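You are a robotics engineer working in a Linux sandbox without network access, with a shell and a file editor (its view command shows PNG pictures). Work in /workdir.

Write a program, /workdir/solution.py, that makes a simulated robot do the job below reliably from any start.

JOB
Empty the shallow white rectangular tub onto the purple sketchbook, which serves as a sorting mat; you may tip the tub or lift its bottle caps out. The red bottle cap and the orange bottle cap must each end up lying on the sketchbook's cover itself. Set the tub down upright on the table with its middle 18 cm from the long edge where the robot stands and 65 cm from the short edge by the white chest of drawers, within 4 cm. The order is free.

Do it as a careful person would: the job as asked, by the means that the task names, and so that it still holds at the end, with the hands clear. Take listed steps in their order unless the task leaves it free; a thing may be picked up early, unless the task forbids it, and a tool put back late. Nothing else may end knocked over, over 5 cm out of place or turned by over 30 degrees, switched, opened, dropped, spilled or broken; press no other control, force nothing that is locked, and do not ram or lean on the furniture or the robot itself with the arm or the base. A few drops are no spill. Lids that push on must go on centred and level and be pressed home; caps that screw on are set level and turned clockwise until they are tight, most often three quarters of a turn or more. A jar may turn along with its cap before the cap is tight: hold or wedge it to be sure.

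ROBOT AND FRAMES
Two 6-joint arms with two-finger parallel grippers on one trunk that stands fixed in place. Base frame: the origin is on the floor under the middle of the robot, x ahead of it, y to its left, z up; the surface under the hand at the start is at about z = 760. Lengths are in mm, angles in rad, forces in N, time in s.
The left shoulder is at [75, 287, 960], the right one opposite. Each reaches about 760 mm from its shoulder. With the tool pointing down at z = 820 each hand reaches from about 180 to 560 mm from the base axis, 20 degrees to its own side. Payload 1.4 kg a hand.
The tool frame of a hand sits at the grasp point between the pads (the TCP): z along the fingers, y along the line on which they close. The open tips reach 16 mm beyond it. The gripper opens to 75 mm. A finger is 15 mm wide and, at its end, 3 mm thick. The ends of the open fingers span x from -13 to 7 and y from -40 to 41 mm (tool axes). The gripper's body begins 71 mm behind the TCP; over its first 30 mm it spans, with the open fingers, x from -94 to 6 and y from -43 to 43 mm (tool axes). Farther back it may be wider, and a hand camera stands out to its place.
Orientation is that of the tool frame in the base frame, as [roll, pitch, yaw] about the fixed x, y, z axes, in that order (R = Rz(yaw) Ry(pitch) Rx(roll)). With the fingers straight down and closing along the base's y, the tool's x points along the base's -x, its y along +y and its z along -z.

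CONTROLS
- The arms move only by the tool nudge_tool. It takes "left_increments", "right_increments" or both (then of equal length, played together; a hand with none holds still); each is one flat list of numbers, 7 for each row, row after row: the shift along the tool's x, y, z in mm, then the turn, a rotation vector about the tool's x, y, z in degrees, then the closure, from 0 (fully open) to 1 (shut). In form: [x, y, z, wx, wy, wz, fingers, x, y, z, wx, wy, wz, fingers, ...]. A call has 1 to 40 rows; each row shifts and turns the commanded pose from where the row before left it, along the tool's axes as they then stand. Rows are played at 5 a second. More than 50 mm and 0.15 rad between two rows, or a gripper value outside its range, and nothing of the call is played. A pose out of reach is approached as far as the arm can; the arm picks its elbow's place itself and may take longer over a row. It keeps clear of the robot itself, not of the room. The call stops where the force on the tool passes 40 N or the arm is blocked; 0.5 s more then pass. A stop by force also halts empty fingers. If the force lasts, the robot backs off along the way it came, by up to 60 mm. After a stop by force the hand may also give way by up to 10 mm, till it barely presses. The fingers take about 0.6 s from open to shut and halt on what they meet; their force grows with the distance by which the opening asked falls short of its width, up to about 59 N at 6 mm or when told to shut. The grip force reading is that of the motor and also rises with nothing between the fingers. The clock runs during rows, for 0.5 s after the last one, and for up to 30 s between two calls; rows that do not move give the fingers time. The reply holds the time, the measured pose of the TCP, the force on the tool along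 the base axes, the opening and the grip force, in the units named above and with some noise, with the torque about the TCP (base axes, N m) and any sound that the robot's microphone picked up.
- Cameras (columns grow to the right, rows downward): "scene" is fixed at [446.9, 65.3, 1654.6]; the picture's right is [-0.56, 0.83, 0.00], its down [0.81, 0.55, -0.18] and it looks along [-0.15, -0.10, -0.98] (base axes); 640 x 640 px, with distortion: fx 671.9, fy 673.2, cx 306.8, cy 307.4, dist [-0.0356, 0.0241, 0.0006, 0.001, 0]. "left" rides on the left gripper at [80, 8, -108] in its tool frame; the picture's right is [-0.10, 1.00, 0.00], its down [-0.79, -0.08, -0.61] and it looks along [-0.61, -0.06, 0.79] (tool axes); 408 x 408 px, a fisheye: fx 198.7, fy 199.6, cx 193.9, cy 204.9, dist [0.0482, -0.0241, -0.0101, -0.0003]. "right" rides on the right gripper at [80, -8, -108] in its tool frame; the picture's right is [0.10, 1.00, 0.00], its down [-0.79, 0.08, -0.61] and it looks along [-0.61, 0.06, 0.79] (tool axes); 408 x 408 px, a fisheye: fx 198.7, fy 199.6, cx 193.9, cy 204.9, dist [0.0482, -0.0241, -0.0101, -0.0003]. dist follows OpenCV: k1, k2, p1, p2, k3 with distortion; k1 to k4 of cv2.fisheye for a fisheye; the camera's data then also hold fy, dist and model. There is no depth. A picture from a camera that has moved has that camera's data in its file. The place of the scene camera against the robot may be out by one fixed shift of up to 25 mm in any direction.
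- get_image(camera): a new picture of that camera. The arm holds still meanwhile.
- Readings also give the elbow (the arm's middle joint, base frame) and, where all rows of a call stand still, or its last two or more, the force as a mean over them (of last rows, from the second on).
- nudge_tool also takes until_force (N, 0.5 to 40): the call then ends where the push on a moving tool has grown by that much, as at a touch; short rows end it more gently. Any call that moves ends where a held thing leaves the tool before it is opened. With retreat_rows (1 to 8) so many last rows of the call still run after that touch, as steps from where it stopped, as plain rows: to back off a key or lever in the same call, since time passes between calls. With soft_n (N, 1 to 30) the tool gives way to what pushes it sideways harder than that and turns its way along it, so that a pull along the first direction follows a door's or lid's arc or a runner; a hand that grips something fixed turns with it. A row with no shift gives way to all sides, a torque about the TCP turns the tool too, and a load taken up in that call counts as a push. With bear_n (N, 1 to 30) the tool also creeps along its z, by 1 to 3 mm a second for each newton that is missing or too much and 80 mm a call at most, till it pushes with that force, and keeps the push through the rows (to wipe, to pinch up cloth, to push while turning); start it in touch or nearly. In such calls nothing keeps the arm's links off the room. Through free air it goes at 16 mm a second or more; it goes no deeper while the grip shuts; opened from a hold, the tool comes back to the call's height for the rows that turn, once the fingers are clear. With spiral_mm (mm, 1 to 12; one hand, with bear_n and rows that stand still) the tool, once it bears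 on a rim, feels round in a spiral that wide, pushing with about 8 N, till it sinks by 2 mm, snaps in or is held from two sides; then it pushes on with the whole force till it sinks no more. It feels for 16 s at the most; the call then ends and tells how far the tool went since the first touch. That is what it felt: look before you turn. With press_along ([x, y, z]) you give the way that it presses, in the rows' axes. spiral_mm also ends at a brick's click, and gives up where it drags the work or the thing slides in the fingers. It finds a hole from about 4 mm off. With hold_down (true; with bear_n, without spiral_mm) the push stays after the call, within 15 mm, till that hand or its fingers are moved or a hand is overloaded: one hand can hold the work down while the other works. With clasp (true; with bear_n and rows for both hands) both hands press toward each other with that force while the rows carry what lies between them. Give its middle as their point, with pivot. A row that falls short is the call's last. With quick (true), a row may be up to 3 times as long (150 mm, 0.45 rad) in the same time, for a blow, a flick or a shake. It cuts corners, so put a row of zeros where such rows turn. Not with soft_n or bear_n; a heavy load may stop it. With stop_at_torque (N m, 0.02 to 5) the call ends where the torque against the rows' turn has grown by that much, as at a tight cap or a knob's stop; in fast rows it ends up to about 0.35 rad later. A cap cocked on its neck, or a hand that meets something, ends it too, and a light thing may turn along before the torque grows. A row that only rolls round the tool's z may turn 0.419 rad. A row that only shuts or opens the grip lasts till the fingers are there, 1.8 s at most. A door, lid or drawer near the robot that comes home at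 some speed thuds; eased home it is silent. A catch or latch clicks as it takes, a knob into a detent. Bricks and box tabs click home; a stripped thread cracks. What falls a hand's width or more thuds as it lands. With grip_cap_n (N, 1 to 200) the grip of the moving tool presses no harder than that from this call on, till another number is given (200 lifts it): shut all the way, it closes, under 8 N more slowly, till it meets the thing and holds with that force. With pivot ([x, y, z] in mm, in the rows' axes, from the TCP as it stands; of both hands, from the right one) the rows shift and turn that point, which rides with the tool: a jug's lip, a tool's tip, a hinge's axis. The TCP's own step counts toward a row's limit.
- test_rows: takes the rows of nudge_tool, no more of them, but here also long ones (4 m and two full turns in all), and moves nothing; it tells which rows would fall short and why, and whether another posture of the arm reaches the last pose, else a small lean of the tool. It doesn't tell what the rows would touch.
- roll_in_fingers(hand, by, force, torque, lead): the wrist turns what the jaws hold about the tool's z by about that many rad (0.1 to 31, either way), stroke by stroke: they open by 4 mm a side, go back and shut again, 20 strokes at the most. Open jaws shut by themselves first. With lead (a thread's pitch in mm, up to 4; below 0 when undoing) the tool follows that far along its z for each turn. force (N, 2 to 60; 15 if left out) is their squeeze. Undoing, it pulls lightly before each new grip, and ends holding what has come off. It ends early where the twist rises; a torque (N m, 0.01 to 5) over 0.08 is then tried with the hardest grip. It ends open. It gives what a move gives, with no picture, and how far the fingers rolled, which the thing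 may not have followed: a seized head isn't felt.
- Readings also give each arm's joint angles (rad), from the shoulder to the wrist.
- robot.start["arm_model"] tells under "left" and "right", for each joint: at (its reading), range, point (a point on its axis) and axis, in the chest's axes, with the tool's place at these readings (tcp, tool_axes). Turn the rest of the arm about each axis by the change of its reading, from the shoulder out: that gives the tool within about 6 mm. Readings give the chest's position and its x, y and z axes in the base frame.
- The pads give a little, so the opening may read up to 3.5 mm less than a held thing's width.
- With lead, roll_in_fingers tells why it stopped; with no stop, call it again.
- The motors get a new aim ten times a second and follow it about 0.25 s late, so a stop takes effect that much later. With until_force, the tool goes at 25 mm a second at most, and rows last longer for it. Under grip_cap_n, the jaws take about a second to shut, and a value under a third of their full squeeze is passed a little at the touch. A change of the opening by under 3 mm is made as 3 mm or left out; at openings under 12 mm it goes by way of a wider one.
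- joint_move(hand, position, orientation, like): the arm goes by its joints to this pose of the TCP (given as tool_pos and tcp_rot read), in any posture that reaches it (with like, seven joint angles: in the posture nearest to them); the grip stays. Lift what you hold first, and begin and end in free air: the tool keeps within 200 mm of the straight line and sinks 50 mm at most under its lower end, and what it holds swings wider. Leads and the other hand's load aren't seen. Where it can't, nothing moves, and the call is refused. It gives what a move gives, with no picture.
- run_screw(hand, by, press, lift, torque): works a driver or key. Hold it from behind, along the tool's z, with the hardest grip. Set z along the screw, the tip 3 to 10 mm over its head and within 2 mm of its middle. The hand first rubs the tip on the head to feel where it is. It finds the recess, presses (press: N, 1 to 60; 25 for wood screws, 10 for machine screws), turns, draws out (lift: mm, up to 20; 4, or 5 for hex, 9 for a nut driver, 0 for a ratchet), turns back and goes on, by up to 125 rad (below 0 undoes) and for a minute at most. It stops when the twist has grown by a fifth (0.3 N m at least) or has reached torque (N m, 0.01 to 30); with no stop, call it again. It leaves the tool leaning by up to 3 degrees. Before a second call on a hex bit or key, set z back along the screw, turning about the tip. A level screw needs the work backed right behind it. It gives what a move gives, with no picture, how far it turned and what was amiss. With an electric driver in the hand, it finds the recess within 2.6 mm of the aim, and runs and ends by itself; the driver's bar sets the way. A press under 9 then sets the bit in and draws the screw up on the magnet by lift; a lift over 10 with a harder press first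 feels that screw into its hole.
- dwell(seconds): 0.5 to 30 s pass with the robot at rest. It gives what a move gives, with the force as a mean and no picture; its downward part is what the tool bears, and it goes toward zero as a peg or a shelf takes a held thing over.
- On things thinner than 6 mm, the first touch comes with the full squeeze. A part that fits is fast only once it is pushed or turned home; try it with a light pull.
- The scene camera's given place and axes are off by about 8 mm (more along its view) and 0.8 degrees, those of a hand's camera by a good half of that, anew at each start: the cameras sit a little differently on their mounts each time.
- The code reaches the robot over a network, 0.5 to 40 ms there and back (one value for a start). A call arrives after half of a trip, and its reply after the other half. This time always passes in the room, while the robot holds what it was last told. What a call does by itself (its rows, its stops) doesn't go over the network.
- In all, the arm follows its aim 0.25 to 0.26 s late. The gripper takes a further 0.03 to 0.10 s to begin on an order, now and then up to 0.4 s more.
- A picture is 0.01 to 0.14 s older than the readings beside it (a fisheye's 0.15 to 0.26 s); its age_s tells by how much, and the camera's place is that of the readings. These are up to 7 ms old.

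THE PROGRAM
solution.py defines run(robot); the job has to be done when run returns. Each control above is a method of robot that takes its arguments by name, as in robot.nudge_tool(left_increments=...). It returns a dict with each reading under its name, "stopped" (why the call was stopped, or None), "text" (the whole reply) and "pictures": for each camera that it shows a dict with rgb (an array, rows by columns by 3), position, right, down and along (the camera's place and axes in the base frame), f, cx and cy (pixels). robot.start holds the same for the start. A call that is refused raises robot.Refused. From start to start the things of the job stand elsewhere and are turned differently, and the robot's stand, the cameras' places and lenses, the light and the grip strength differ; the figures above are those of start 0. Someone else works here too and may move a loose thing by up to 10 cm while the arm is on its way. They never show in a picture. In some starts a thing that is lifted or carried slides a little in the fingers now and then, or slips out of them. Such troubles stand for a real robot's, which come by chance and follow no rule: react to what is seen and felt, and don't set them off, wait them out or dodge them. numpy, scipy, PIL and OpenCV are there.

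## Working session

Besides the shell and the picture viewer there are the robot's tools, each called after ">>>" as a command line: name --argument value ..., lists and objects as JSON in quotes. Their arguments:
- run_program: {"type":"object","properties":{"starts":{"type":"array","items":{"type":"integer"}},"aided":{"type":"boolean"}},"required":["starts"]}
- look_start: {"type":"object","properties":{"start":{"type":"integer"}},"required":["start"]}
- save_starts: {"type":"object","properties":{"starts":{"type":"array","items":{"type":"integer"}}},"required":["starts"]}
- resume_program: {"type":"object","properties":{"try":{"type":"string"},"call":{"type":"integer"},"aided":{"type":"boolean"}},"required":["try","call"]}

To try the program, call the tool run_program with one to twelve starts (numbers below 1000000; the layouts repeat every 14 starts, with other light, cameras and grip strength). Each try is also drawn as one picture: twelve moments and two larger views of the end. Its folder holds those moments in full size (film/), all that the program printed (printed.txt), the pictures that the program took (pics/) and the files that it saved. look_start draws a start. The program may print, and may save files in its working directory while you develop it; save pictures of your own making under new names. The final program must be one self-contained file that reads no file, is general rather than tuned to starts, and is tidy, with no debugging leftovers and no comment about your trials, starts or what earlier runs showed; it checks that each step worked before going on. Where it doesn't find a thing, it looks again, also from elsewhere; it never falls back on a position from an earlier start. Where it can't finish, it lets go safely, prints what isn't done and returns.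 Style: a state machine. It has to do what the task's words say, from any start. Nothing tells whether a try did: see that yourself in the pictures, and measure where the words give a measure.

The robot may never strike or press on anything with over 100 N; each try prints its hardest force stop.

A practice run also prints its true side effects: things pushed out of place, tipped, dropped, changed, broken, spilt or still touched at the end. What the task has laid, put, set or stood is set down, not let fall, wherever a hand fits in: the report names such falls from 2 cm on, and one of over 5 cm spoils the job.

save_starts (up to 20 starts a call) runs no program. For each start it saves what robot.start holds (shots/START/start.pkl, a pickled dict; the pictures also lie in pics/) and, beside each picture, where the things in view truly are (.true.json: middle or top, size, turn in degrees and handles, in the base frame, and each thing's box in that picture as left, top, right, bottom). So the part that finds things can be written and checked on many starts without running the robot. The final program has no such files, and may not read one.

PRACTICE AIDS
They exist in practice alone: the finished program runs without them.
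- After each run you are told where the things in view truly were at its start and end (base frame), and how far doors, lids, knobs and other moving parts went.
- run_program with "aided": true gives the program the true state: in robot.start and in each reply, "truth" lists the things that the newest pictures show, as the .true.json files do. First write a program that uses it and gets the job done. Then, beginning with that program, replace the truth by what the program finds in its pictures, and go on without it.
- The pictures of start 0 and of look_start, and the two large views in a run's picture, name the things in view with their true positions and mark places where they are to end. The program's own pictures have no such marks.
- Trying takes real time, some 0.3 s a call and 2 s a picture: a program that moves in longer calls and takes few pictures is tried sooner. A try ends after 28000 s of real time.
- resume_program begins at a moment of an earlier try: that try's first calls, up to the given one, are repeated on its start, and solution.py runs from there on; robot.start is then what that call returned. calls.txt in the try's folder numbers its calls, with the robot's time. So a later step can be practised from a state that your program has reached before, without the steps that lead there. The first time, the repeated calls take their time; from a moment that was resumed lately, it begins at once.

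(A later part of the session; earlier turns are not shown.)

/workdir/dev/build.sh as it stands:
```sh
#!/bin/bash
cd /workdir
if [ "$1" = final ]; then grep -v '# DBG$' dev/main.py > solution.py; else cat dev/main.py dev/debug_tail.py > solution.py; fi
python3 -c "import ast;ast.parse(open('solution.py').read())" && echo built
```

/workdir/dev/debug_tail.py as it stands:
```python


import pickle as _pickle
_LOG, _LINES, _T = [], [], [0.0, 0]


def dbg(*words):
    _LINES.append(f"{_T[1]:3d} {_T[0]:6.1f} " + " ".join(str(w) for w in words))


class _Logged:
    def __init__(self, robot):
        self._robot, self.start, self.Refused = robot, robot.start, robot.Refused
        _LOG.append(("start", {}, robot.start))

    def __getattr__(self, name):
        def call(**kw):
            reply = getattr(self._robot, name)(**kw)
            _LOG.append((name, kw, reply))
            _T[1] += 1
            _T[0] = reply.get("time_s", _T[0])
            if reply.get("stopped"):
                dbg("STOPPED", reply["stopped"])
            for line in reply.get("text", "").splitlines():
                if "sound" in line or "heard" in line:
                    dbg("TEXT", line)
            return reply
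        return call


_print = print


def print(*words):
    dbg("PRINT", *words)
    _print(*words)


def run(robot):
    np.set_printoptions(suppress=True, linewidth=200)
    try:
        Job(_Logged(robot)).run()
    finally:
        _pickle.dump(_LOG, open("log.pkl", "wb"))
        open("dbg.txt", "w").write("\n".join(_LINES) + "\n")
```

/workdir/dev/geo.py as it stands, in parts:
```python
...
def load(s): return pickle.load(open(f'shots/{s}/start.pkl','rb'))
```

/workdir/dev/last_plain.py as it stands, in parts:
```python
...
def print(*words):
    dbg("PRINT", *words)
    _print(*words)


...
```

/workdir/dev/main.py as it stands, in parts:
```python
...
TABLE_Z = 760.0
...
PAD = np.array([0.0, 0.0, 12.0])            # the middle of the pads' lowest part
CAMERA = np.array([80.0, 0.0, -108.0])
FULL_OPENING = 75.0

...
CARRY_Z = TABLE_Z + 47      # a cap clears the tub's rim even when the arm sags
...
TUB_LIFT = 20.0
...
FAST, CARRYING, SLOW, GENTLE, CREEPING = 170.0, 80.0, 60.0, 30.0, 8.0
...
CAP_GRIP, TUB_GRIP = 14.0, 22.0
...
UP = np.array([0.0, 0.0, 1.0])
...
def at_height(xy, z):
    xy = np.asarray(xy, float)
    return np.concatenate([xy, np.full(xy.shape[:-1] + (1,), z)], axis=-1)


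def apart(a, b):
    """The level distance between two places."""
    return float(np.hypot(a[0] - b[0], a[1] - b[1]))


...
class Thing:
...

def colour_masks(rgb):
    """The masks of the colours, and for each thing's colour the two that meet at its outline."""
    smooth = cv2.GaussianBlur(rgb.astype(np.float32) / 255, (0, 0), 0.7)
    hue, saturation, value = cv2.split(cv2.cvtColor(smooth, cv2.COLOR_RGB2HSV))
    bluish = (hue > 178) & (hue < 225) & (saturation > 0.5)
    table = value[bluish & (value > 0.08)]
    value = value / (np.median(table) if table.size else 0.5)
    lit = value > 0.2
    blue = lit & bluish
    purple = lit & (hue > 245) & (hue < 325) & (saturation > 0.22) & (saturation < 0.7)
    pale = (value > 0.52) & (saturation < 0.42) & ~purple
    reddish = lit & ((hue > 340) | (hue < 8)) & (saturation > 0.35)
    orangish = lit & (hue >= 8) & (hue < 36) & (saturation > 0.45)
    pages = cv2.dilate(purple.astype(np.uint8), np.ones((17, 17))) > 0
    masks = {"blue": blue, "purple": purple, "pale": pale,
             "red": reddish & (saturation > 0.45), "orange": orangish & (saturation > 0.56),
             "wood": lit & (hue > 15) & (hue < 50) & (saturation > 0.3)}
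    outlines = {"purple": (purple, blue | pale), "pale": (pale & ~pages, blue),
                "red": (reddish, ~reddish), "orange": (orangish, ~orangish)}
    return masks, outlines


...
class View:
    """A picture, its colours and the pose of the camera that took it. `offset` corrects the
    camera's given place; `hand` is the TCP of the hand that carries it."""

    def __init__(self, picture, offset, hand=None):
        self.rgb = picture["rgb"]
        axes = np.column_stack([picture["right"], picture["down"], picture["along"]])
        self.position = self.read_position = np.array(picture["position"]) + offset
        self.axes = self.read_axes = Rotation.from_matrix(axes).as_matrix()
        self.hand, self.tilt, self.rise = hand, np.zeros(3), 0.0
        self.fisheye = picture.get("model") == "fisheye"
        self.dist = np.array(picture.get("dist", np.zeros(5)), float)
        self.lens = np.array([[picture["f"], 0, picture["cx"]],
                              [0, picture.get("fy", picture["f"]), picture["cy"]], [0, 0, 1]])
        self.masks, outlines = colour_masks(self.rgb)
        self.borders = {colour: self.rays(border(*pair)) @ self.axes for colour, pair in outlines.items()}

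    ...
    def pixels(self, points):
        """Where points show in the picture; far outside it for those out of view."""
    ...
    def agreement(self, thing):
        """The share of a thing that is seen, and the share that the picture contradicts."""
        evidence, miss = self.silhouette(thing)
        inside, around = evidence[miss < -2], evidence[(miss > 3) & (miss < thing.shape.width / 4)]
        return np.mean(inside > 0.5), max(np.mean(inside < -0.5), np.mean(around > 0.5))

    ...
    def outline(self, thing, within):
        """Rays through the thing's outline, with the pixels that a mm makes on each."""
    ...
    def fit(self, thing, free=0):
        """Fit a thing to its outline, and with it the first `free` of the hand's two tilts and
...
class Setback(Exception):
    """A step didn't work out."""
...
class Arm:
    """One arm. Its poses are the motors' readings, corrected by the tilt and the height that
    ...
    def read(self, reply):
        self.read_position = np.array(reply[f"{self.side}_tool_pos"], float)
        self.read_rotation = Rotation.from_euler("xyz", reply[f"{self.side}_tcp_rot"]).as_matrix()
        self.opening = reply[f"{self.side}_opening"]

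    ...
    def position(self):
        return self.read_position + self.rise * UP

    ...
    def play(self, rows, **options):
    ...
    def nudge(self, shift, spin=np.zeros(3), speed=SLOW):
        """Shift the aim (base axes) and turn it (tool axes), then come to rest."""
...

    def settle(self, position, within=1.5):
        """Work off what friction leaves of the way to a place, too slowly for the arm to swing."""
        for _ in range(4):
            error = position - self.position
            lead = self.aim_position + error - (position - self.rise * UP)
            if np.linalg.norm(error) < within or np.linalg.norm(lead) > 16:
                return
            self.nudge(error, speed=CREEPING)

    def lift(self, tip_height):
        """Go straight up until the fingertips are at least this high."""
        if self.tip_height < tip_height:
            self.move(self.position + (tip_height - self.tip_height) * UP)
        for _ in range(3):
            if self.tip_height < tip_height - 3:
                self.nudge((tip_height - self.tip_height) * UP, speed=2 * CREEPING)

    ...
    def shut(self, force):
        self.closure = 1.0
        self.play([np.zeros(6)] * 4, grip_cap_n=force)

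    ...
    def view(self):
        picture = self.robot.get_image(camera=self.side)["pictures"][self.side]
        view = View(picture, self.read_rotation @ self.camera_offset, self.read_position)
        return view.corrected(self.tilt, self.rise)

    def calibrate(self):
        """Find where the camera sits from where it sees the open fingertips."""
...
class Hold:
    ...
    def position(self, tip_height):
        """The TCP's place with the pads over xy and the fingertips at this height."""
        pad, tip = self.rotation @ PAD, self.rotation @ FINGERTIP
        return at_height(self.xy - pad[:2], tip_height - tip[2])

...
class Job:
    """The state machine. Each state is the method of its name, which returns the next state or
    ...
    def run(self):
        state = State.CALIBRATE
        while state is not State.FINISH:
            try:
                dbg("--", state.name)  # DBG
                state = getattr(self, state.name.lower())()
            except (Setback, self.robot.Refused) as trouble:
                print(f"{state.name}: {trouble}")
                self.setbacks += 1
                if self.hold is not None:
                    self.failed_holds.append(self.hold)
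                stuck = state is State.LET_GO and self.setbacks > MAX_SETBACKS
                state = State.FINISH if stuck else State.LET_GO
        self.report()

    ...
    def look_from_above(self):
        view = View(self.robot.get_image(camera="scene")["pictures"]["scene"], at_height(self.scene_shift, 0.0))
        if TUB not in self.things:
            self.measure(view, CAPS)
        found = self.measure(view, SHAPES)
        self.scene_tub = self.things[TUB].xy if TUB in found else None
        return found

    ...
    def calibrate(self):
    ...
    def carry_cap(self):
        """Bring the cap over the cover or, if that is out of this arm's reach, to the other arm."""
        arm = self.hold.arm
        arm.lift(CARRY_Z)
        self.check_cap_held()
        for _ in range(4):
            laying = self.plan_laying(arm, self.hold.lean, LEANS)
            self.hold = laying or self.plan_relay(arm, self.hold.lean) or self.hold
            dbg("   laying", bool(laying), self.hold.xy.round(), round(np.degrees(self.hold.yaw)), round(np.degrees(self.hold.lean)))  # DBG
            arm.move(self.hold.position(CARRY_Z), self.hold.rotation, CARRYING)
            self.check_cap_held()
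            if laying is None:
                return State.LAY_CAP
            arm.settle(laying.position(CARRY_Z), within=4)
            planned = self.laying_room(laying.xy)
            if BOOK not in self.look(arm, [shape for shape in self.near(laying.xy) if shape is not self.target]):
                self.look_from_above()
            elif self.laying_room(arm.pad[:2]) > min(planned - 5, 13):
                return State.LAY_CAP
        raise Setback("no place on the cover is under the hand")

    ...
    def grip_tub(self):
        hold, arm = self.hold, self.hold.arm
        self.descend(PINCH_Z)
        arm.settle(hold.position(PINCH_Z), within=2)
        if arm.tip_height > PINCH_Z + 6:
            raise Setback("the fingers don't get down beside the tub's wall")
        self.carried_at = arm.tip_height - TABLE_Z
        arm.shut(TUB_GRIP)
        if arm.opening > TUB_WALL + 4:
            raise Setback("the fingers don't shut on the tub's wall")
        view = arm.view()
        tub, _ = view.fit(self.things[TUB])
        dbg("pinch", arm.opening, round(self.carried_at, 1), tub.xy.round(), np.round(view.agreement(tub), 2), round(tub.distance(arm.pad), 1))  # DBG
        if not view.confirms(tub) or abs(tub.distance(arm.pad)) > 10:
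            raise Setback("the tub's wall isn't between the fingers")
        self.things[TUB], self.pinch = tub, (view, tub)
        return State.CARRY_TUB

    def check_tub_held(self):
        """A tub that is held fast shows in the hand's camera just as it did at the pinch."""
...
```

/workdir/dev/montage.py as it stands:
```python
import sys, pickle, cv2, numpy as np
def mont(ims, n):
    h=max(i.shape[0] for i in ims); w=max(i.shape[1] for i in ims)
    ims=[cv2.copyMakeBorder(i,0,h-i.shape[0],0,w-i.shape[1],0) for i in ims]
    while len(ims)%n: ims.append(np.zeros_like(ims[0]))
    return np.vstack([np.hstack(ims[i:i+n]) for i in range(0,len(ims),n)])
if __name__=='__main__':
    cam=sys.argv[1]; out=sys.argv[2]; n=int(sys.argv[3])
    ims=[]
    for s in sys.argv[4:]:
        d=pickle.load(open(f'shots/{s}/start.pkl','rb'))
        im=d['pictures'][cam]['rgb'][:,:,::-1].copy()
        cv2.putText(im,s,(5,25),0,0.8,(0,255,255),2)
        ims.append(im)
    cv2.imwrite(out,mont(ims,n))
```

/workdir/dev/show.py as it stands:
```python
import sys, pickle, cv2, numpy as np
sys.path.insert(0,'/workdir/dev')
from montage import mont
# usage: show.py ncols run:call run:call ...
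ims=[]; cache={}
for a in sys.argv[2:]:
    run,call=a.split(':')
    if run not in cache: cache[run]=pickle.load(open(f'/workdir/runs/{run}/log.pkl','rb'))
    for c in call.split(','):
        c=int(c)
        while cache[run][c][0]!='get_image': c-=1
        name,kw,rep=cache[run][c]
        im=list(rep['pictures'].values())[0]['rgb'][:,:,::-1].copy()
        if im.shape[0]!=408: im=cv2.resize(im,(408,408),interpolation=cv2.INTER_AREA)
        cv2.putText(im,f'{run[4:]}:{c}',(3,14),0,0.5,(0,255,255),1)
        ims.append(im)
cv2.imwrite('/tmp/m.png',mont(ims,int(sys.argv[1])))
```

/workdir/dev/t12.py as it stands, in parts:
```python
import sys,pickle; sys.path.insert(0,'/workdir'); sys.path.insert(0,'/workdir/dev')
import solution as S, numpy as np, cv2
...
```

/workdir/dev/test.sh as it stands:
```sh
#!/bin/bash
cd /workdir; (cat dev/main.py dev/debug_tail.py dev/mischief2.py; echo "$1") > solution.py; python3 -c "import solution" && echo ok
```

```bash
cd /workdir && python3 - <<'EOF'
p='dev/main.py'; s=open(p).read()
def rep(a,b):
    global s
    assert s.count(a)==1,(s.count(a),a)
    s=s.replace(a,b)
rep('''        """Work off what friction leaves of the way to a place, too slowly for the arm to swing."""
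        for _ in range(4):
''','''        """Work off what friction leaves of the way to a place; in smaller steps once it overshoots."""
        gain = 1.0
        for _ in range(4):
''')
rep('''            self.nudge(error, speed=CREEPING)
''','''            self.nudge(gain * error, speed=CREEPING)
            if (position - self.position) @ error < 0:
                gain /= 2
''')
rep("    def settle(self, position, within=1.5):","    def settle(self, position, within):")
rep('''            arm.settle(laying.position(CARRY_Z), within=4)
''','''            arm.settle(at_height(laying.position(CARRY_Z)[:2], arm.position[2]), within=5)
''')
rep('''        self.carried_at = arm.tip_height - TABLE_Z
        arm.shut(TUB_GRIP)
''','''        arm.shut(TUB_GRIP)
        self.carried_at = arm.tip_height - TABLE_Z
''')
rep('''            except (Setback, self.robot.Refused) as trouble:''','''            except (Setback, self.robot.Refused, ValueError) as trouble:''')
open(p,'w').write(s)
EOF
cat > dev/mischief3.py <<'EOF'


class _Weak(Job):
    """Test harness: weakens the grip on the way so that the held thing really slips."""
    left_to_do = {"cap": 1, "tub": 1}

    def carry_cap(self):
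        if self.left_to_do["cap"]:
            self.left_to_do["cap"] -= 1
            arm = self.hold.arm
            arm.lift(CARRY_Z)
            arm.play([np.zeros(6)] * 3, grip_cap_n=1)
            dbg("MISCHIEF weak cap")
            for k in range(6):
                up = (60 * UP) @ arm.aim_rotation
                arm.play([np.r_[up, 0, 0, 0], np.r_[-up, 0, 0, 0]] * 3, quick=True)
        return super().carry_cap()

    def carry_tub(self):
        if self.left_to_do["tub"]:
            self.left_to_do["tub"] -= 1
            arm = self.hold.arm
            arm.lift(arm.tip_height + TUB_LIFT)
            self.check_tub_held()
            arm.play([np.zeros(6)] * 6, grip_cap_n=1)
            dbg("MISCHIEF weak tub")
            arm.nudge(np.array([0, -60.0, 0]), speed=CARRYING)
            self.check_tub_held()
            up = (30 * UP) @ arm.aim_rotation
            arm.play([np.r_[up, 0, 0, 0], np.r_[-up, 0, 0, 0]] * 3, quick=True)
            self.check_tub_held()
            raise Setback("harness")
        return super().carry_tub()


def run(robot):
    np.set_printoptions(suppress=True, linewidth=200)
    try:
        _Weak(_Logged(robot)).run()
    finally:
        _pickle.dump(_LOG, open("log.pkl", "wb"))
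        open("dbg.txt", "w").write("\n".join(_LINES) + "\n")
EOF
cat dev/main.py dev/debug_tail.py dev/mischief3.py > solution.py
```

```text
(no output)
```

>>> run_program --starts '[3]' --aided true

```text
start 3: the program ran to its end; ended at 199 s after 139 calls; force stops 0; side effects: none; picture: runs/022_start3/film.png
truly, at the start (base frame, mm): bottle cap middle [370.0, 160.0, 768.0], turned -90.0 degrees; sketchbook middle [582.0, 176.0, 766.0], turned -1.0 degrees; bottle cap middle [380.0, 100.0, 770.0], turned -90.0 degrees; cap tub middle [380.0, 130.0, 775.0], turned -90.0 degrees; craft table top [630.0, -200.0, 760.0], turned -90.0 degrees; bottle cap middle [570.0, 0.0, 766.0], turned -90.0 degrees; violet paint jar middle [605.0, -217.0, 779.0], turned -98.0 degrees; grass painting middle [611.0, -201.0, 760.0], its own corners [[537.0, -97.0, 760.0], [540.0, -308.0, 760.0], [688.0, -305.0, 760.0], [687.0, -95.0, 760.0]], 100% lying open; wide flat paintbrush middle [563.0, -321.0, 794.0], turned 66.0 degrees; paint jar lid middle [640.0, 15.0, 765.0], turned -70.0 degrees; mixing cup middle [583.0, -287.0, 775.0], turned -90.0 degrees; postcard-size canvas board middle [565.0, 425.0, 762.0], turned -95.0 degrees; paint jar lid middle [715.0, -15.0, 794.0], turned -80.0 degrees; white paint jar middle [715.0, -15.0, 779.0], turned -80.0 degrees
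truly, at the end (base frame, mm): bottle cap middle [562.0, 220.0, 779.0], turned -99.0 degrees; sketchbook middle [582.0, 176.0, 766.0], turned -1.0 degrees; bottle cap middle [558.0, 139.0, 781.0], turned -50.0 degrees; cap tub middle [412.0, -93.0, 775.0], turned -91.0 degrees; craft table top [630.0, -200.0, 760.0], turned -90.0 degrees; wide flat paintbrush middle [563.0, -321.0, 794.0], turned 66.0 degrees; postcard-size canvas board middle [565.0, 425.0, 762.0], turned -95.0 degrees; mixing cup middle [583.0, -287.0, 775.0], turned -90.0 degrees; violet paint jar middle [605.0, -217.0, 779.0], turned -98.0 degrees; grass painting middle [611.0, -201.0, 760.0], its own corners [[537.0, -97.0, 760.0], [540.0, -308.0, 760.0], [688.0, -305.0, 760.0], [687.0, -95.0, 760.0]], 100% lying open; spare mixing cup middle [610.0, -505.0, 775.0], turned -50.0 degrees
truly, parts that move: pen drawer slides from 0 (shut) to 320 (open) mm: 0 at the start, 0 to 0 on the way, 0 at the end; desk fan speed dial turns from 0 (shut) to 120 (open) degrees: 0 at the start, 0 to 0 on the way, 0 at the end; desk fan vanes turns from 0 (shut) to 180 (open) degrees: 0 at the start, 0 to 0 on the way, 0 at the end
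the tub's place is at [405. -97.]
CARRY_TUB: harness
done: both caps lie on the sketchbook, the tub stands 4 mm from its place
```

```bash
cd /workdir && grep -A12 'MISCHIEF weak' runs/022_start3/dbg.txt | cut -c1-170; python3 - <<'EOF'
import pickle
L=pickle.load(open('runs/022_start3/log.pkl','rb'))
for i,(n,kw,r) in enumerate(L):
    if kw.get('grip_cap_n') or kw.get('quick'): print(i,kw.get('grip_cap_n'),kw.get('quick'),r['left_gripper_force'],r['right_gripper_force'],r['left_opening'],r['right_opening'])
print(L[40][2]['text'][:900])
EOF
```

```text
 42   51.7 MISCHIEF weak cap
 43   53.9        l aim [365.8 157.6 829.4] read-aim [2.  0.4 4. ] tip 816.5 open 29.8 F [-1.1, 0.6, 1.5]
 44   56.2        l aim [365.8 157.6 829.4] read-aim [-0.9  0.3  2.5] tip 815.0 open 29.8 F [-2.4, 2.0, 0.7]
 45   58.4        l aim [365.8 157.6 829.4] read-aim [ 0.7 -0.3  1.9] tip 814.4 open 29.8 F [1.7, -0.4, 1.8]
 46   60.7        l aim [365.8 157.6 829.4] read-aim [ 0.4 -0.2  1.6] tip 814.1 open 29.8 F [-4.3, 3.0, 0.0]
 47   62.9        l aim [365.8 157.6 829.4] read-aim [-0.5  0.1  2.4] tip 814.9 open 29.8 F [-3.6, 1.0, 0.7]
 48   65.1        l aim [365.8 157.6 829.4] read-aim [ 1.6 -0.3  0.9] tip 813.4 open 29.8 F [-1.1, 0.7, 1.9]
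 48   65.1    laying True [558. 220.] -9 15
 49   69.2        l aim [554.6 220.2 823.9] read-aim [-0.5 -1.7  2.5] tip 809.5 open 29.8 F [3.6, 0.1, 0.1]
 50   69.2    measured True [('sketchbook', [584.4, 172.5], 88, 760.0, '')] [-2.4  0.4  0. ] 0.4
 50   69.2 -- LAY_CAP
 51   72.2        l aim [554.6 220.2 785.9] read-aim [2.  0.2 5.4] tip 774.4 open 29.8 F [-4.9, 0.8, 1.3]
 52   73.8        l aim [554.6 220.2 781.9] read-aim [ 2.2 -0.2  9. ] tip 774.0 open 29.8 F [-3.2, 0.6, 4.1]
--
100  143.8 MISCHIEF weak tub
101  145.5        r aim [332.1  65.6 815.2] read-aim [-2.2 -1.6 -6.6] tip 789.2 open 1.5 F [-0.4, 0.2, -1.7]
102  145.5 held [0.93 0.14] [0.96 0.14] 22.6
103  148.2        r aim [332.1  65.6 815.2] read-aim [0.6 1.1 4.9] tip 800.7 open 1.5 F [0.7, 1.3, -0.2]
104  148.2 held [0.9  0.11] [0.96 0.14] 34.0
104  148.2 PRINT CARRY_TUB: harness
104  148.2 -- LET_GO
105  150.8        r aim [332.1  65.6 782.1] read-aim [1.  2.2 6.6] tip 769.3 open 1.5 F [0.7, 0.7, 1.3]
106  152.2        r aim [332.1  65.6 778.1] read-aim [1.6 1.8 6.8] tip 765.5 open 1.5 F [-0.9, -0.6, 1.5]
107  153.6        r aim [332.1  65.6 774.1] read-aim [ 1.3  2.1 10.6] tip 765.3 open 1.5 F [-0.3, -0.4, 3.8]
108  155.3        r aim [332.1  65.6 779.7] read-aim [1.8 1.6 5.4] tip 765.7 open 1.5 F [1.0, 1.5, -0.3]
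109  156.4        r aim [332.1  65.6 779.7] read-aim [1.6 2.  5.3] tip 765.6 open 35.5 F [-0.1, -0.8, 2.2]
110  158.1        r aim [333.7  67.6 834.4] read-aim [-1.8 -3.1 -7.8] tip 807.2 open 35.5 F [-1.3, -0.8, -2.0]
39 14.0 None 9.3 0.0 29.8 75.0
42 1 None 5.7 0.2 29.8 75.0
43 None True 5.1 0.1 29.8 75.0
44 None True 5.7 0.0 29.8 75.0
45 None True 5.1 0.2 29.8 75.0
46 None True 5.5 0.0 29.8 75.0
47 None True 5.6 0.0 29.8 75.0
48 None True 5.5 0.0 29.8 75.0
74 14.0 None 11.1 0.0 30.5 75.0
95 22.0 None 0.1 23.1 47.5 1.2
100 1 None 0.1 5.2 47.5 1.5
103 None True 0.1 5.2 47.5 1.5
122 22.0 None 0.0 53.8 47.5 1.0
time_s: 49.5
left_tool_pos: [362.6, 159.5, 818.4]
left_tcp_rot: [3.095, 0.264, 3.126]
left_contact_force: [0.8, 1.5, -1.8]
left_moment: [-0.01, -0.07, -0.03]
left_opening: 29.8
left_gripper_force: 10.1
left_joint angles: [0.457, 0.361, 0.0, 2.059, 0.501, 1.726, 0.431]
left_elbow: [162.2, 249.8, 1206.8]
right_tool_pos: [260.1, -342.3, 948.6]
right_tcp_rot: [-3.135, -0.005, 3.138]
right_contact_force: [0.0, 0.5, -1.3]
right_moment: [-0.06, -0.01, -0.02]
right_opening: 75.0
right_gripper_force: 0.1
right_joint angles: [-0.168, -0.08, 0.0, 2.028, 1.197, 1.578, -0.164]
right_elbow: [59.0, -300.1, 1223.1]
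left joints allow a turn about the tool's z of: [2.618, -1.571]
chest position: [-0.0, -0.0, 960.0]
chest axes: [[1.0, 0.0, 0.0], [0.0, 1.0, 0.0], [0.0, 0.0, 1.0]]
```

```bash
cd /workdir && grep -h ' pinch ' runs/0[012]*/dbg.txt | sed 's/.*\] \[\(.*\)\].*/\1/' | awk '{print $2}' | sort -n | tr '\n' ' '; echo; python3 - <<'EOF'
import pickle,glob
out=[]
for f in sorted(glob.glob('runs/02[01]*/log.pkl')):
    L=pickle.load(open(f,'rb'))
    for i,(n,kw,r) in enumerate(L):
        if kw.get('grip_cap_n')==22:
            s='left' if 'left_increments' in kw else 'right'
            nxt=[x for x in L[i+1:] if x[0]=='nudge_tool'][0]
            out.append((round(r[s+'_gripper_force']),round(nxt[2][s+'_gripper_force'])))
print(out)
EOF
grep -E 'pinch|hold right|measured True' runs/022_start3/dbg.txt | tail -7 | cut -c1-170; python3 dev/show.py 3 022_start3:90,96,123
```

```text
0. 0. 0. 0. 0. 0. 0. 0. 0. 0. 0. 0. 0. 0. 0. 0. 0. 0. 0. 0.01 0.01 0.01 0.01 0.01 0.01 0.01 0.01 0.01 0.01 0.01 0.01 0.02 0.02 0.02 0.02 0.02 0.02 0.02 0.02 0.02 0.02 0.02 0.02 0.02 0.02 0.02 0.02 0.03 0.03 0.03 0.03 0.03 0.03 0.03 0.04 0.04 0.04 0.05 0.05 0.06 0.06 0.06 0.07 0.09 0.1 0.11 0.14 0.14 0.14 104.2 107.0 109.7 109.7 109.8 110.5 110.6 111.6 112.2 112.3 114.0 118.8 119.3 125.1 136.2 145.7 
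[(22, 22), (44, 44), (46, 45), (22, 23), (50, 49), (26, 25), (33, 33), (53, 53), (21, 21), (20, 21), (45, 44), (52, 52), (36, 36), (46, 46), (52, 52), (57, 56)]
 96  139.3 pinch 1.2 6.7 [383. 127.] [0.96 0.14] -1.3
113  163.3    hold right [332.  69.] 90 15 34.0
115  168.8    measured True [('tub', [336.9, 37.3], 89, 760.0, '')] [-1.6 -1.6  0. ] -2.4
115  168.8    hold right [285.  39.] 89 15 34.0
117  171.0    measured True [('tub', [335.7, 36.1], 88, 760.0, '')] [-1.3 -1.   0. ] -1.9
123  180.0 pinch 1.0 6.6 [335.  36.] [0.96 0.14] -2.0
137  194.3    measured True [('tub', [409.8, -96.1], 87, 760.0, '')] [-1.2 -0.1  0. ] 0.6
```

View /tmp/m.png

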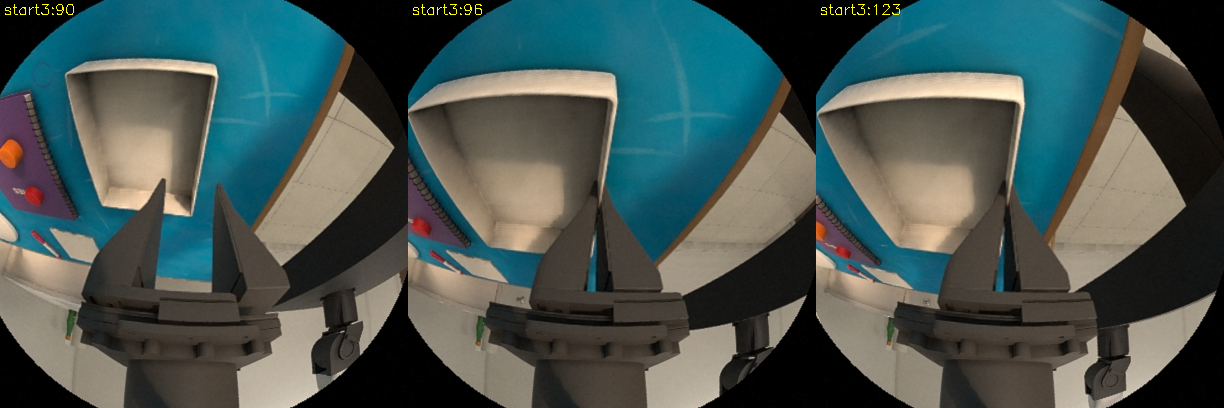

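```bash
cd /workdir && cat > dev/t13.py <<'EOF'
import sys,pickle,glob,re,numpy as np,cv2
sys.path.insert(0,'/workdir/dev')
import importlib.util
src=open('/workdir/dev/main.py').read()
def load(s):
    import types
    m=types.ModuleType('m'); sys.modules['m']=m; m.dbg=lambda *a:None
    exec(compile(s,'m','exec'),m.__dict__); return m
A=load(src); B=load(src.replace('pale = (value > 0.52)','pale = (value > 0.22)'))
for f in sorted(glob.glob('/workdir/runs/02[12]*/')):
    L=pickle.load(open(f+'log.pkl','rb'))
    for l in open(f+'dbg.txt'):
        m=re.match(r' *(\d+) .* pinch \S+ \S+ \[ *(\S+) +(\S+?)\]',l)
        if m:
            rep=L[int(m[1])][2]; side=list(rep['pictures'])[0]; pic=rep['pictures'][side]
            out=[]
            for M in (A,B):
                v=M.View(pic,np.zeros(3),np.array(rep[side+'_tool_pos']))
                t,v=v.fit(M.Thing(M.TUB,np.array([float(m[2]),float(m[3])]),np.pi/2),2)
                out.append(np.round(v.agreement(t),2))
            hsv=cv2.cvtColor(pic['rgb'].astype(np.float32)/255,cv2.COLOR_RGB2HSV)
            blue=np.median(hsv[...,2][v.masks['blue']]); fing=np.percentile(hsv[230:280,160:240,2],[30,70])/blue
            print(f[-12:],out,fing.round(2))
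EOF
python3 dev/t13.py
```

```text
Traceback (most recent call last):
  File "/workdir/dev/t13.py", line 18, in <module>
    v=M.View(pic,np.zeros(3),np.array(rep[side+'_tool_pos']))
                                      ~~~^^^^^^^^^^^^^^^^^^
KeyError: 'right_tool_pos'
```

```bash
cd /workdir && sed -i "s/np.array(rep\[side+'_tool_pos'\])/np.array(L[int(m[1])-1][2][side+'_tool_pos'])/" dev/t13.py && python3 dev/t13.py
```

```text
021_start21/ [array([0.74, 0.01]), array([0.78, 0.08])] [0.3  0.34]
021_start22/ [array([0.84, 0.01]), array([0.99, 0.18])] [0.33 0.34]
021_start23/ [array([0.86, 0.02]), array([0.89, 0.23])] [0.34 0.35]
021_start24/ [array([0.84, 0.02]), array([1.  , 0.28])] [0.35 0.38]
021_start25/ [array([0.83, 0.02]), array([1.  , 0.21])] [0.3 0.3]
021_start26/ [array([0.84, 0.  ]), array([1.  , 0.18])] [0.36 0.4 ]
021_start27/ [array([0.82, 0.02]), array([1.  , 0.23])] [0.42 0.44]
021_start28/ [array([0.86, 0.05]), array([1.  , 0.24])] [0.36 0.38]
021_start29/ [array([0.88, 0.02]), array([1.  , 0.18])] [0.37 0.39]
021_start30/ [array([0.86, 0.05]), array([1.  , 0.23])] [0.42 0.45]
/022_start3/ [array([0.96, 0.18]), array([1.  , 0.29])] [0.57 0.6 ]
/022_start3/ [array([0.97, 0.18]), array([1. , 0.2])] [0.62 0.63]
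```

```bash
cd /workdir && python3 - <<'EOF'
p='dev/main.py'; s=open(p).read()
def rep(a,b):
    global s
    assert s.count(a)==1,(s.count(a),a)
    s=s.replace(a,b)
rep('''CAMERA = np.array([80.0, 0.0, -108.0])
''','''FINGER = np.array([(8, -1, 18), (8, 5, 18), (-6, -1, 18), (8, 33, -42), (8, 33, -70), (8, -1, -70), (-70, -1, -60)])
CAMERA = np.array([80.0, 0.0, -108.0])
''')
rep('''def colour_masks(rgb):
    """The masks of the colours, and for each thing's colour the two that meet at its outline."""
''','''def colour_masks(rgb, fingers):
    """The masks of the colours, and for each thing's colour the two that meet at its outline.
    `fingers` masks the hand's own fingers, which look pale in bright light."""
''')
rep('''(saturation < 0.42) & ~purple
''','''(saturation < 0.42) & ~purple & ~fingers
''')
rep('''    camera's given place; `hand` is the TCP of the hand that carries it."""

    def __init__(self, picture, offset, hand=None):
''','''    camera's given place; `hand` is the TCP of the hand that carries it, `fingers` their corners."""

    def __init__(self, picture, offset, hand=None, fingers=()):
''')
rep('''        self.masks, outlines = colour_masks(self.rgb)
''','''        covered = np.zeros(self.rgb.shape[:2], np.uint8)
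        for corners in fingers:
            cv2.fillConvexPoly(covered, cv2.convexHull(self.pixels(corners).round().astype(np.int32)), 1)
        self.masks, outlines = colour_masks(self.rgb, covered > 0)
        self.covered = covered  # DBG
''')
rep('''        view = View(picture, self.read_rotation @ self.camera_offset, self.read_position)
''','''        fingers = [self.read_position + (FINGER + [0, self.opening / 2, 0]) * [1, side, 1] @ self.read_rotation.T
                   for side in (-1, 1)]
        view = View(picture, self.read_rotation @ self.camera_offset, self.read_position, fingers)
''')
open(p,'w').write(s)
EOF
cat > dev/t14.py <<'EOF'
import sys,pickle,glob,re,numpy as np,cv2,types
sys.path.insert(0,'/workdir/dev')
from montage import mont
src=open('/workdir/dev/main.py').read()
def load(s):
    m=types.ModuleType('m'); sys.modules['m']=m; m.dbg=lambda *a:None
    exec(compile(s,'m','exec'),m.__dict__); return m
class Fake:
    def __init__(s,L): s.L=L; s.start=L[0][2]; s.i=0
    def get_image(s,camera): return s.L[s.i][2]
def arm_at(M,L,i):
    side=list(L[i][2]['pictures'])[0]; r=Fake(L); a=M.Arm(r,side)
    def go(j):
        k=j
        while side+'_tool_pos' not in L[k][2]: k-=1
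        a.read(L[k][2]); r.i=j
    for j,(n,kw,rep) in enumerate(L):
        if n=='get_image' and kw['camera']==side:
            go(j)
            if a.calibrate(): break
    go(i); return a
if __name__=='__main__':
    M=load(src); ims=[]
    for a in sys.argv[1:]:
        run,calls=a.split(':'); L=pickle.load(open(f'/workdir/runs/{run}/log.pkl','rb'))
        for c in map(int,calls.split(',')):
            while L[c][0]!='get_image' or L[c][1]['camera']=='scene': c-=1
            v=arm_at(M,L,c).view(); im=v.rgb[:,:,::-1].copy()
            cv2.drawContours(im,cv2.findContours(v.covered,cv2.RETR_LIST,cv2.CHAIN_APPROX_NONE)[0],-1,(0,255,255),1)
            ims.append(im[100:400,40:360])
    cv2.imwrite('/tmp/m.png',mont(ims,4))
EOF
python3 dev/t14.py 022_start3:2,30,90,96 021_start27:3,32,50,90
```

```text
(no output)
```

View /tmp/m.png

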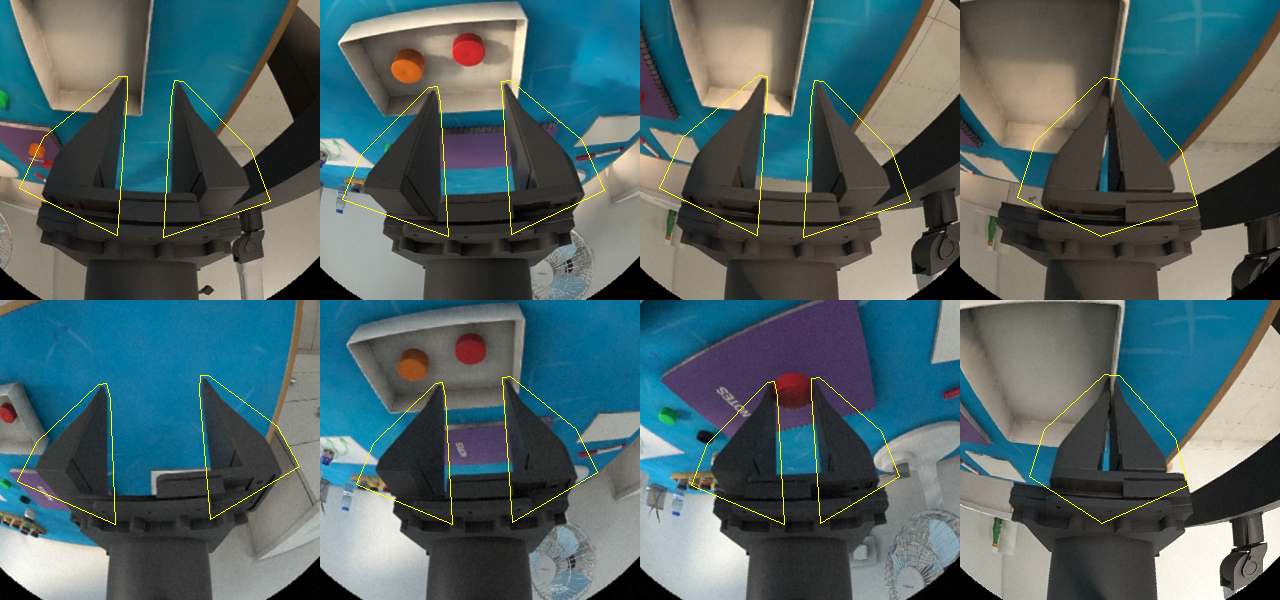

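```bash
cd /workdir && python3 - <<'EOF'
p='dev/main.py'; s=open(p).read()
a=s.index('FINGER = np.array'); b=s.index('\n',a)
s=s[:a]+'''FINGER = np.array([(8, -1, 18), (8, 4, 18), (-6, -1, 18),       # corners of a shut finger
                   (8, 28, -45), (8, 28, -70), (8, -1, -70), (-70, -1, -60)])'''+s[b:]
open(p,'w').write(s)
EOF
cat > dev/t13.py <<'EOF'
from t14 import *
A=load(src); B=load(src.replace('pale = (value > 0.52)','pale = (value > 0.22)'))
for f in sorted(glob.glob('/workdir/runs/02[12]*/')):
    L=pickle.load(open(f+'log.pkl','rb'))
    for l in open(f+'dbg.txt'):
        m=re.match(r' *(\d+) .* pinch \S+ \S+ \[ *(\S+) +(\S+?)\]',l)
        if m:
            out=[]
            for M in (A,B):
                v=arm_at(M,L,int(m[1])).view()
                t,v=v.fit(M.Thing(M.TUB,np.array([float(m[2]),float(m[3])]),np.pi/2),2)
                out.append(np.round(v.agreement(t),2))
            print(f[-12:],out)
EOF
cd dev && python3 t13.py && python3 t14.py 022_start3:30,96 021_start27:3,90
```

```text
021_start21/ [array([0.69, 0.01]), array([0.7 , 0.01])]
021_start22/ [array([0.78, 0.01]), array([0.8 , 0.01])]
021_start23/ [array([0.8 , 0.01]), array([0.82, 0.01])]
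021_start24/ [array([0.76, 0.01]), array([0.8 , 0.08])]
021_start25/ [array([0.78, 0.03]), array([0.81, 0.05])]
021_start26/ [array([0.78, 0.  ]), array([0.8, 0. ])]
021_start27/ [array([0.76, 0.04]), array([0.79, 0.04])]
021_start28/ [array([0.78, 0.06]), array([0.8 , 0.06])]
021_start29/ [array([0.8, 0. ]), array([0.81, 0.  ])]
021_start30/ [array([0.8 , 0.04]), array([0.82, 0.05])]
/022_start3/ [array([0.76, 0.01]), array([0.79, 0.06])]
/022_start3/ [array([0.76, 0.  ]), array([0.78, 0.  ])]
```

View /tmp/m.png

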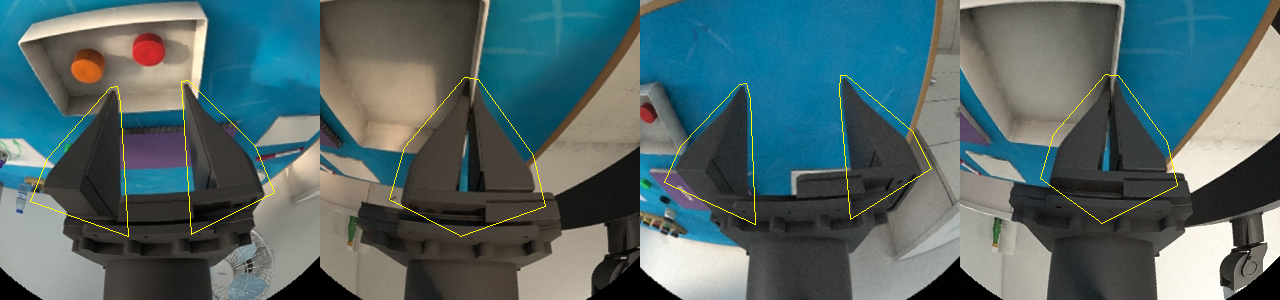

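```bash
cd /workdir && ls shots | sort -n | tr '\n' ' '; ls dev; ls shots/$(ls shots | head -1) shots/$(ls shots | head -1)/pics; head -c 700 shots/$(ls shots | head -1)/pics/*scene*.true.json
```

```text
0 1 2 3 4 5 6 7 8 9 10 11 12 13 14 15 16 17 18 19 20 21 22 23 24 25 26 27 28 29 30 31 32 33 34 35 36 37 38 39 40 41 42 43 44 45 46 47 48 49 50 51 52 53 54 55 56 57 58 59 build.sh
debug_tail.py
explore2.py
geo.py
kin.py
last_plain.py
m0.png
m1.png
m2.png
main.py
main_before_side.py
main_v18.py
masks.py
mischief.py
mischief2.py
mischief3.py
montage.py
ov.py
over.py
p1_head.py
p2_tail.py
show.py
sum.sh
t1.py
t10.py
t10b.py
t11.py
t12.py
t13.py
t14.py
t2.py
t3.py
t4.py
t5.py
t6.py
t7.py
t8.py
t9.py
test.sh
tips.py
truth.py
v1.py
v2.py
v3.py
v4.py
v5.py
shots/0:
pics
start.pkl

shots/0/pics:
000_left.json
000_left.png
000_left.true.json
000_right.json
000_right.png
000_right.true.json
000_scene.json
000_scene.png
000_scene.true.json
{"time_s": 0.0, "things": [{"name": "bottle cap", "centre": [370.0, 60.0, 768.0], "size": [30.0, 30.0, 12.0], "yaw": -90.0, "tilt": 0, "foot_top_z": [762.0, 774.0], "box": [316, 378, 340, 402]}, {"name": "sketchbook", "centre": [581.0, 72.0, 766.0], "size": [155.0, 210.0, 13.0], "yaw": 171.0, "tilt": 0, "foot_top_z": [760.0, 773.0], "box": [142, 432, 344, 640]}, {"name": "bottle cap", "centre": [380.0, 0.0, 770.0], "size": [31.0, 31.0, 17.0], "yaw": -90.0, "tilt": 0, "foot_top_z": [762.0, 779.0], "box": [274, 358, 297, 382]}, {"name": "cap tub", "centre": [380.0, 30.0, 775.0], "size": [150.0, 105.0, 30.0], "yaw": -90.0, "tilt": 0, "foot_top_z": [760.0, 790.0], "box": [234, 317, 376, 450]}, {
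```

>>> save_starts --starts '[5001,5002,5003,5004,5005,5006,5007,5008,5009,5010,5011,5012,5013,5014,5015,5016,5017,5018,5019,5020]'

```text
shots/5001: start.pkl, pics/000_scene.true.json, pics/000_right.true.json, pics/000_left.true.json
shots/5002: start.pkl, pics/000_scene.true.json, pics/000_right.true.json, pics/000_left.true.json
shots/5003: start.pkl, pics/000_scene.true.json, pics/000_right.true.json, pics/000_left.true.json
shots/5004: start.pkl, pics/000_scene.true.json, pics/000_right.true.json, pics/000_left.true.json
shots/5005: start.pkl, pics/000_scene.true.json, pics/000_right.true.json, pics/000_left.true.json
shots/5006: start.pkl, pics/000_scene.true.json, pics/000_right.true.json, pics/000_left.true.json
shots/5007: start.pkl, pics/000_scene.true.json, pics/000_right.true.json, pics/000_left.true.json
shots/5008: start.pkl, pics/000_scene.true.json, pics/000_right.true.json, pics/000_left.true.json
shots/5009: start.pkl, pics/000_scene.true.json, pics/000_right.true.json, pics/000_left.true.json
shots/5010: start.pkl, pics/000_scene.true.json, pics/000_right.true.json, pics/000_left.true.json
shots/5011: start.pkl, pics/000_scene.true.json, pics/000_right.true.json, pics/000_left.true.json
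shots/5012: start.pkl, pics/000_scene.true.json, pics/000_right.true.json, pics/000_left.true.json
shots/5013: start.pkl, pics/000_scene.true.json, pics/000_right.true.json, pics/000_left.true.json
shots/5014: start.pkl, pics/000_scene.true.json, pics/000_right.true.json, pics/000_left.true.json
shots/5015: start.pkl, pics/000_scene.true.json, pics/000_right.true.json, pics/000_left.true.json
shots/5016: start.pkl, pics/000_scene.true.json, pics/000_right.true.json, pics/000_left.true.json
shots/5017: start.pkl, pics/000_scene.true.json, pics/000_right.true.json, pics/000_left.true.json
shots/5018: start.pkl, pics/000_scene.true.json, pics/000_right.true.json, pics/000_left.true.json
shots/5019: start.pkl, pics/000_scene.true.json, pics/000_right.true.json, pics/000_left.true.json
shots/5020: start.pkl, pics/000_scene.true.json, pics/000_right.true.json, pics/000_left.true.json
```

>>> save_starts --starts '[7101,7102,7103,7104,7105,7106,7107,7108,7109,7110,7111,7112,7113,7114,7115,7116,7117,7118,7119,7120]'

```text
shots/7101: start.pkl, pics/000_scene.true.json, pics/000_right.true.json, pics/000_left.true.json
shots/7102: start.pkl, pics/000_scene.true.json, pics/000_right.true.json, pics/000_left.true.json
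shots/7103: start.pkl, pics/000_scene.true.json, pics/000_right.true.json, pics/000_left.true.json
shots/7104: start.pkl, pics/000_scene.true.json, pics/000_right.true.json, pics/000_left.true.json
shots/7105: start.pkl, pics/000_scene.true.json, pics/000_right.true.json, pics/000_left.true.json
shots/7106: start.pkl, pics/000_scene.true.json, pics/000_right.true.json, pics/000_left.true.json
shots/7107: start.pkl, pics/000_scene.true.json, pics/000_right.true.json, pics/000_left.true.json
shots/7108: start.pkl, pics/000_scene.true.json, pics/000_right.true.json, pics/000_left.true.json
shots/7109: start.pkl, pics/000_scene.true.json, pics/000_right.true.json, pics/000_left.true.json
shots/7110: start.pkl, pics/000_scene.true.json, pics/000_right.true.json, pics/000_left.true.json
shots/7111: start.pkl, pics/000_scene.true.json, pics/000_right.true.json, pics/000_left.true.json
shots/7112: start.pkl, pics/000_scene.true.json, pics/000_right.true.json, pics/000_left.true.json
shots/7113: start.pkl, pics/000_scene.true.json, pics/000_right.true.json, pics/000_left.true.json
shots/7114: start.pkl, pics/000_scene.true.json, pics/000_right.true.json, pics/000_left.true.json
shots/7115: start.pkl, pics/000_scene.true.json, pics/000_right.true.json, pics/000_left.true.json
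shots/7116: start.pkl, pics/000_scene.true.json, pics/000_right.true.json, pics/000_left.true.json
shots/7117: start.pkl, pics/000_scene.true.json, pics/000_right.true.json, pics/000_left.true.json
shots/7118: start.pkl, pics/000_scene.true.json, pics/000_right.true.json, pics/000_left.true.json
shots/7119: start.pkl, pics/000_scene.true.json, pics/000_right.true.json, pics/000_left.true.json
shots/7120: start.pkl, pics/000_scene.true.json, pics/000_right.true.json, pics/000_left.true.json
```

```bash
cd /workdir/dev && cat > t15.py <<'EOF'
from t14 import *
import json,os
M=load(src)
class R:
    Refused=Exception
    def __init__(s,st): s.start=st
    def get_image(s,camera): return s.start
stats={}
bad=[]
for n in sorted(map(int,os.listdir('/workdir/shots'))):
    st=pickle.load(open(f'/workdir/shots/{n}/start.pkl','rb'))
    T=json.load(open(f'/workdir/shots/{n}/pics/000_scene.true.json'))['things']
    true={}
    for t in T:
        if t['name']=='cap tub': true[M.TUB]=t
        if t['name']=='sketchbook': true[M.BOOK]=t
        if t['name']=='bottle cap' and abs(t['centre'][2]-768)<.6: true[M.RED]=t
        if t['name']=='bottle cap' and abs(t['centre'][2]-770)<.6: true[M.ORANGE]=t
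    if n>=5000:
        j=M.Job(R(st)); found=j.look_from_above()
        errs={s.name[:3]:(round(M.apart(j.things[s].xy,true[s]['centre'])) if s in found and s in true else ('ghost' if s in found else 'MISS' if s in true else '-')) for s in M.SHAPES}
        side=[s.name for s in found if j.things[s].on_side]
        if side or any(isinstance(e,str) or e>32 for e in errs.values()): print(n,errs,side)
    for cam,p in st['pictures'].items():
        sm=cv2.GaussianBlur(p['rgb'].astype(np.float32)/255,(0,0),0.7); hsv=cv2.cvtColor(sm,cv2.COLOR_RGB2HSV)
        h,s,v=cv2.split(hsv)
        def add(k,m):
            if m.sum()>25:
                hh=h[m]; hh=np.where(hh>330,hh-360,hh) if k=='red' else hh
                stats.setdefault((cam=='scene',k),[]).append((np.median(hh),np.median(s[m]),np.median(v[m]),n))
        add('blue',(h>165)&(h<240)&(s>0.4)&(v>0.1))
        TT=json.load(open(f'/workdir/shots/{n}/pics/000_{cam}.true.json'))['things']
        for t in TT:
            k={('sketchbook',766):'purple',('bottle cap',768):'red',('bottle cap',770):'orange'}.get((t['name'],round(t.get('centre',[0,0,0])[2])))
            if k and 'box' in t:
                m=np.zeros(h.shape,bool); l,tp,r,b=t['box']; m[max(tp,0):b,max(l,0):r]=1
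                if k=='purple': add(k,m&(h>235)&(h<340)&(s>0.15)&(v>0.1))
                else: add(k,m&((h>330)|(h<45))&(s>0.4)&(v>0.15))
for k,a in sorted(stats.items()):
    a=np.array(a); print(k,len(a),*(np.percentile(a[:,i],[0,3,50,97,100]).round(2 if i else 0) for i in range(3)),'lowsat',int(a[a[:,1].argmin(),3]),'hue ends',int(a[a[:,0].argmin(),3]),int(a[a[:,0].argmax(),3]))
EOF
python3 t15.py
```

```text
(False, 'blue') 200 [189. 193. 196. 199. 200.] [0.86 0.88 0.91 0.93 0.95] [0.29 0.45 0.55 0.71 0.88] lowsat 54 hue ends 7104 37
(False, 'orange') 191 [21. 21. 23. 25. 27.] [0.65 0.69 0.77 0.81 0.85] [0.33 0.47 0.59 0.77 0.88] lowsat 19 hue ends 5 7104
(False, 'purple') 200 [252. 259. 269. 286. 306.] [0.25 0.3  0.37 0.42 0.43] [0.18 0.28 0.34 0.44 0.53] lowsat 32 hue ends 5016 5020
(False, 'red') 199 [-3. -2.  0.  3.  4.] [0.59 0.65 0.71 0.75 0.8 ] [0.26 0.41 0.51 0.7  0.81] lowsat 5006 hue ends 7119 5005
(True, 'blue') 100 [191. 192. 195. 198. 202.] [0.87 0.88 0.91 0.94 0.98] [0.25 0.49 0.62 0.78 0.95] lowsat 5010 hue ends 5019 0
(True, 'orange') 100 [22. 22. 23. 25. 31.] [0.68 0.73 0.78 0.83 0.84] [0.26 0.57 0.74 0.91 0.99] lowsat 5010 hue ends 7109 5010
(True, 'purple') 100 [257. 259. 270. 286. 294.] [0.35 0.35 0.39 0.43 0.53] [0.14 0.3  0.39 0.51 0.66] lowsat 7103 hue ends 0 27
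(True, 'red') 100 [-4. -3. -0.  1.  2.] [0.62 0.65 0.7  0.76 0.78] [0.21 0.49 0.62 0.8  0.99] lowsat 57 hue ends 0 8
```

```bash
cd /workdir && dev/build.sh && cat > dev/chk.py <<'EOF'
import sys,glob,re
for f in sorted(glob.glob(f'/workdir/runs/{sys.argv[1]}*/dbg.txt')):
    L=open(f).read().splitlines()
    st=[l.split('-- ')[1] for l in L if '-- ' in l]
    print(f.split('/')[-2], 'hovers',sum(' hold ' in l for l in L),'layings',sum(' laying ' in l for l in L),'surveys',st.count('SURVEY'),'scene',sum('measured False' in l for l in L),
          'side',sum('SIDE' in l for l in L),[l.split('PRINT ')[1][:60] for l in L if 'PRINT' in l and 'place' not in l])
EOF
python3 dev/chk.py 021
```

```text
built
021_start21 hovers 3 layings 2 surveys 4 scene 5 side 0 []
021_start22 hovers 3 layings 2 surveys 4 scene 5 side 0 []
021_start23 hovers 3 layings 2 surveys 4 scene 5 side 0 []
021_start24 hovers 3 layings 2 surveys 4 scene 5 side 0 []
021_start25 hovers 4 layings 2 surveys 4 scene 5 side 0 []
021_start26 hovers 3 layings 2 surveys 4 scene 5 side 0 []
021_start27 hovers 4 layings 2 surveys 4 scene 5 side 0 []
021_start28 hovers 4 layings 2 surveys 4 scene 5 side 0 []
021_start29 hovers 3 layings 2 surveys 4 scene 5 side 0 []
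021_start30 hovers 4 layings 2 surveys 4 scene 5 side 0 []
```

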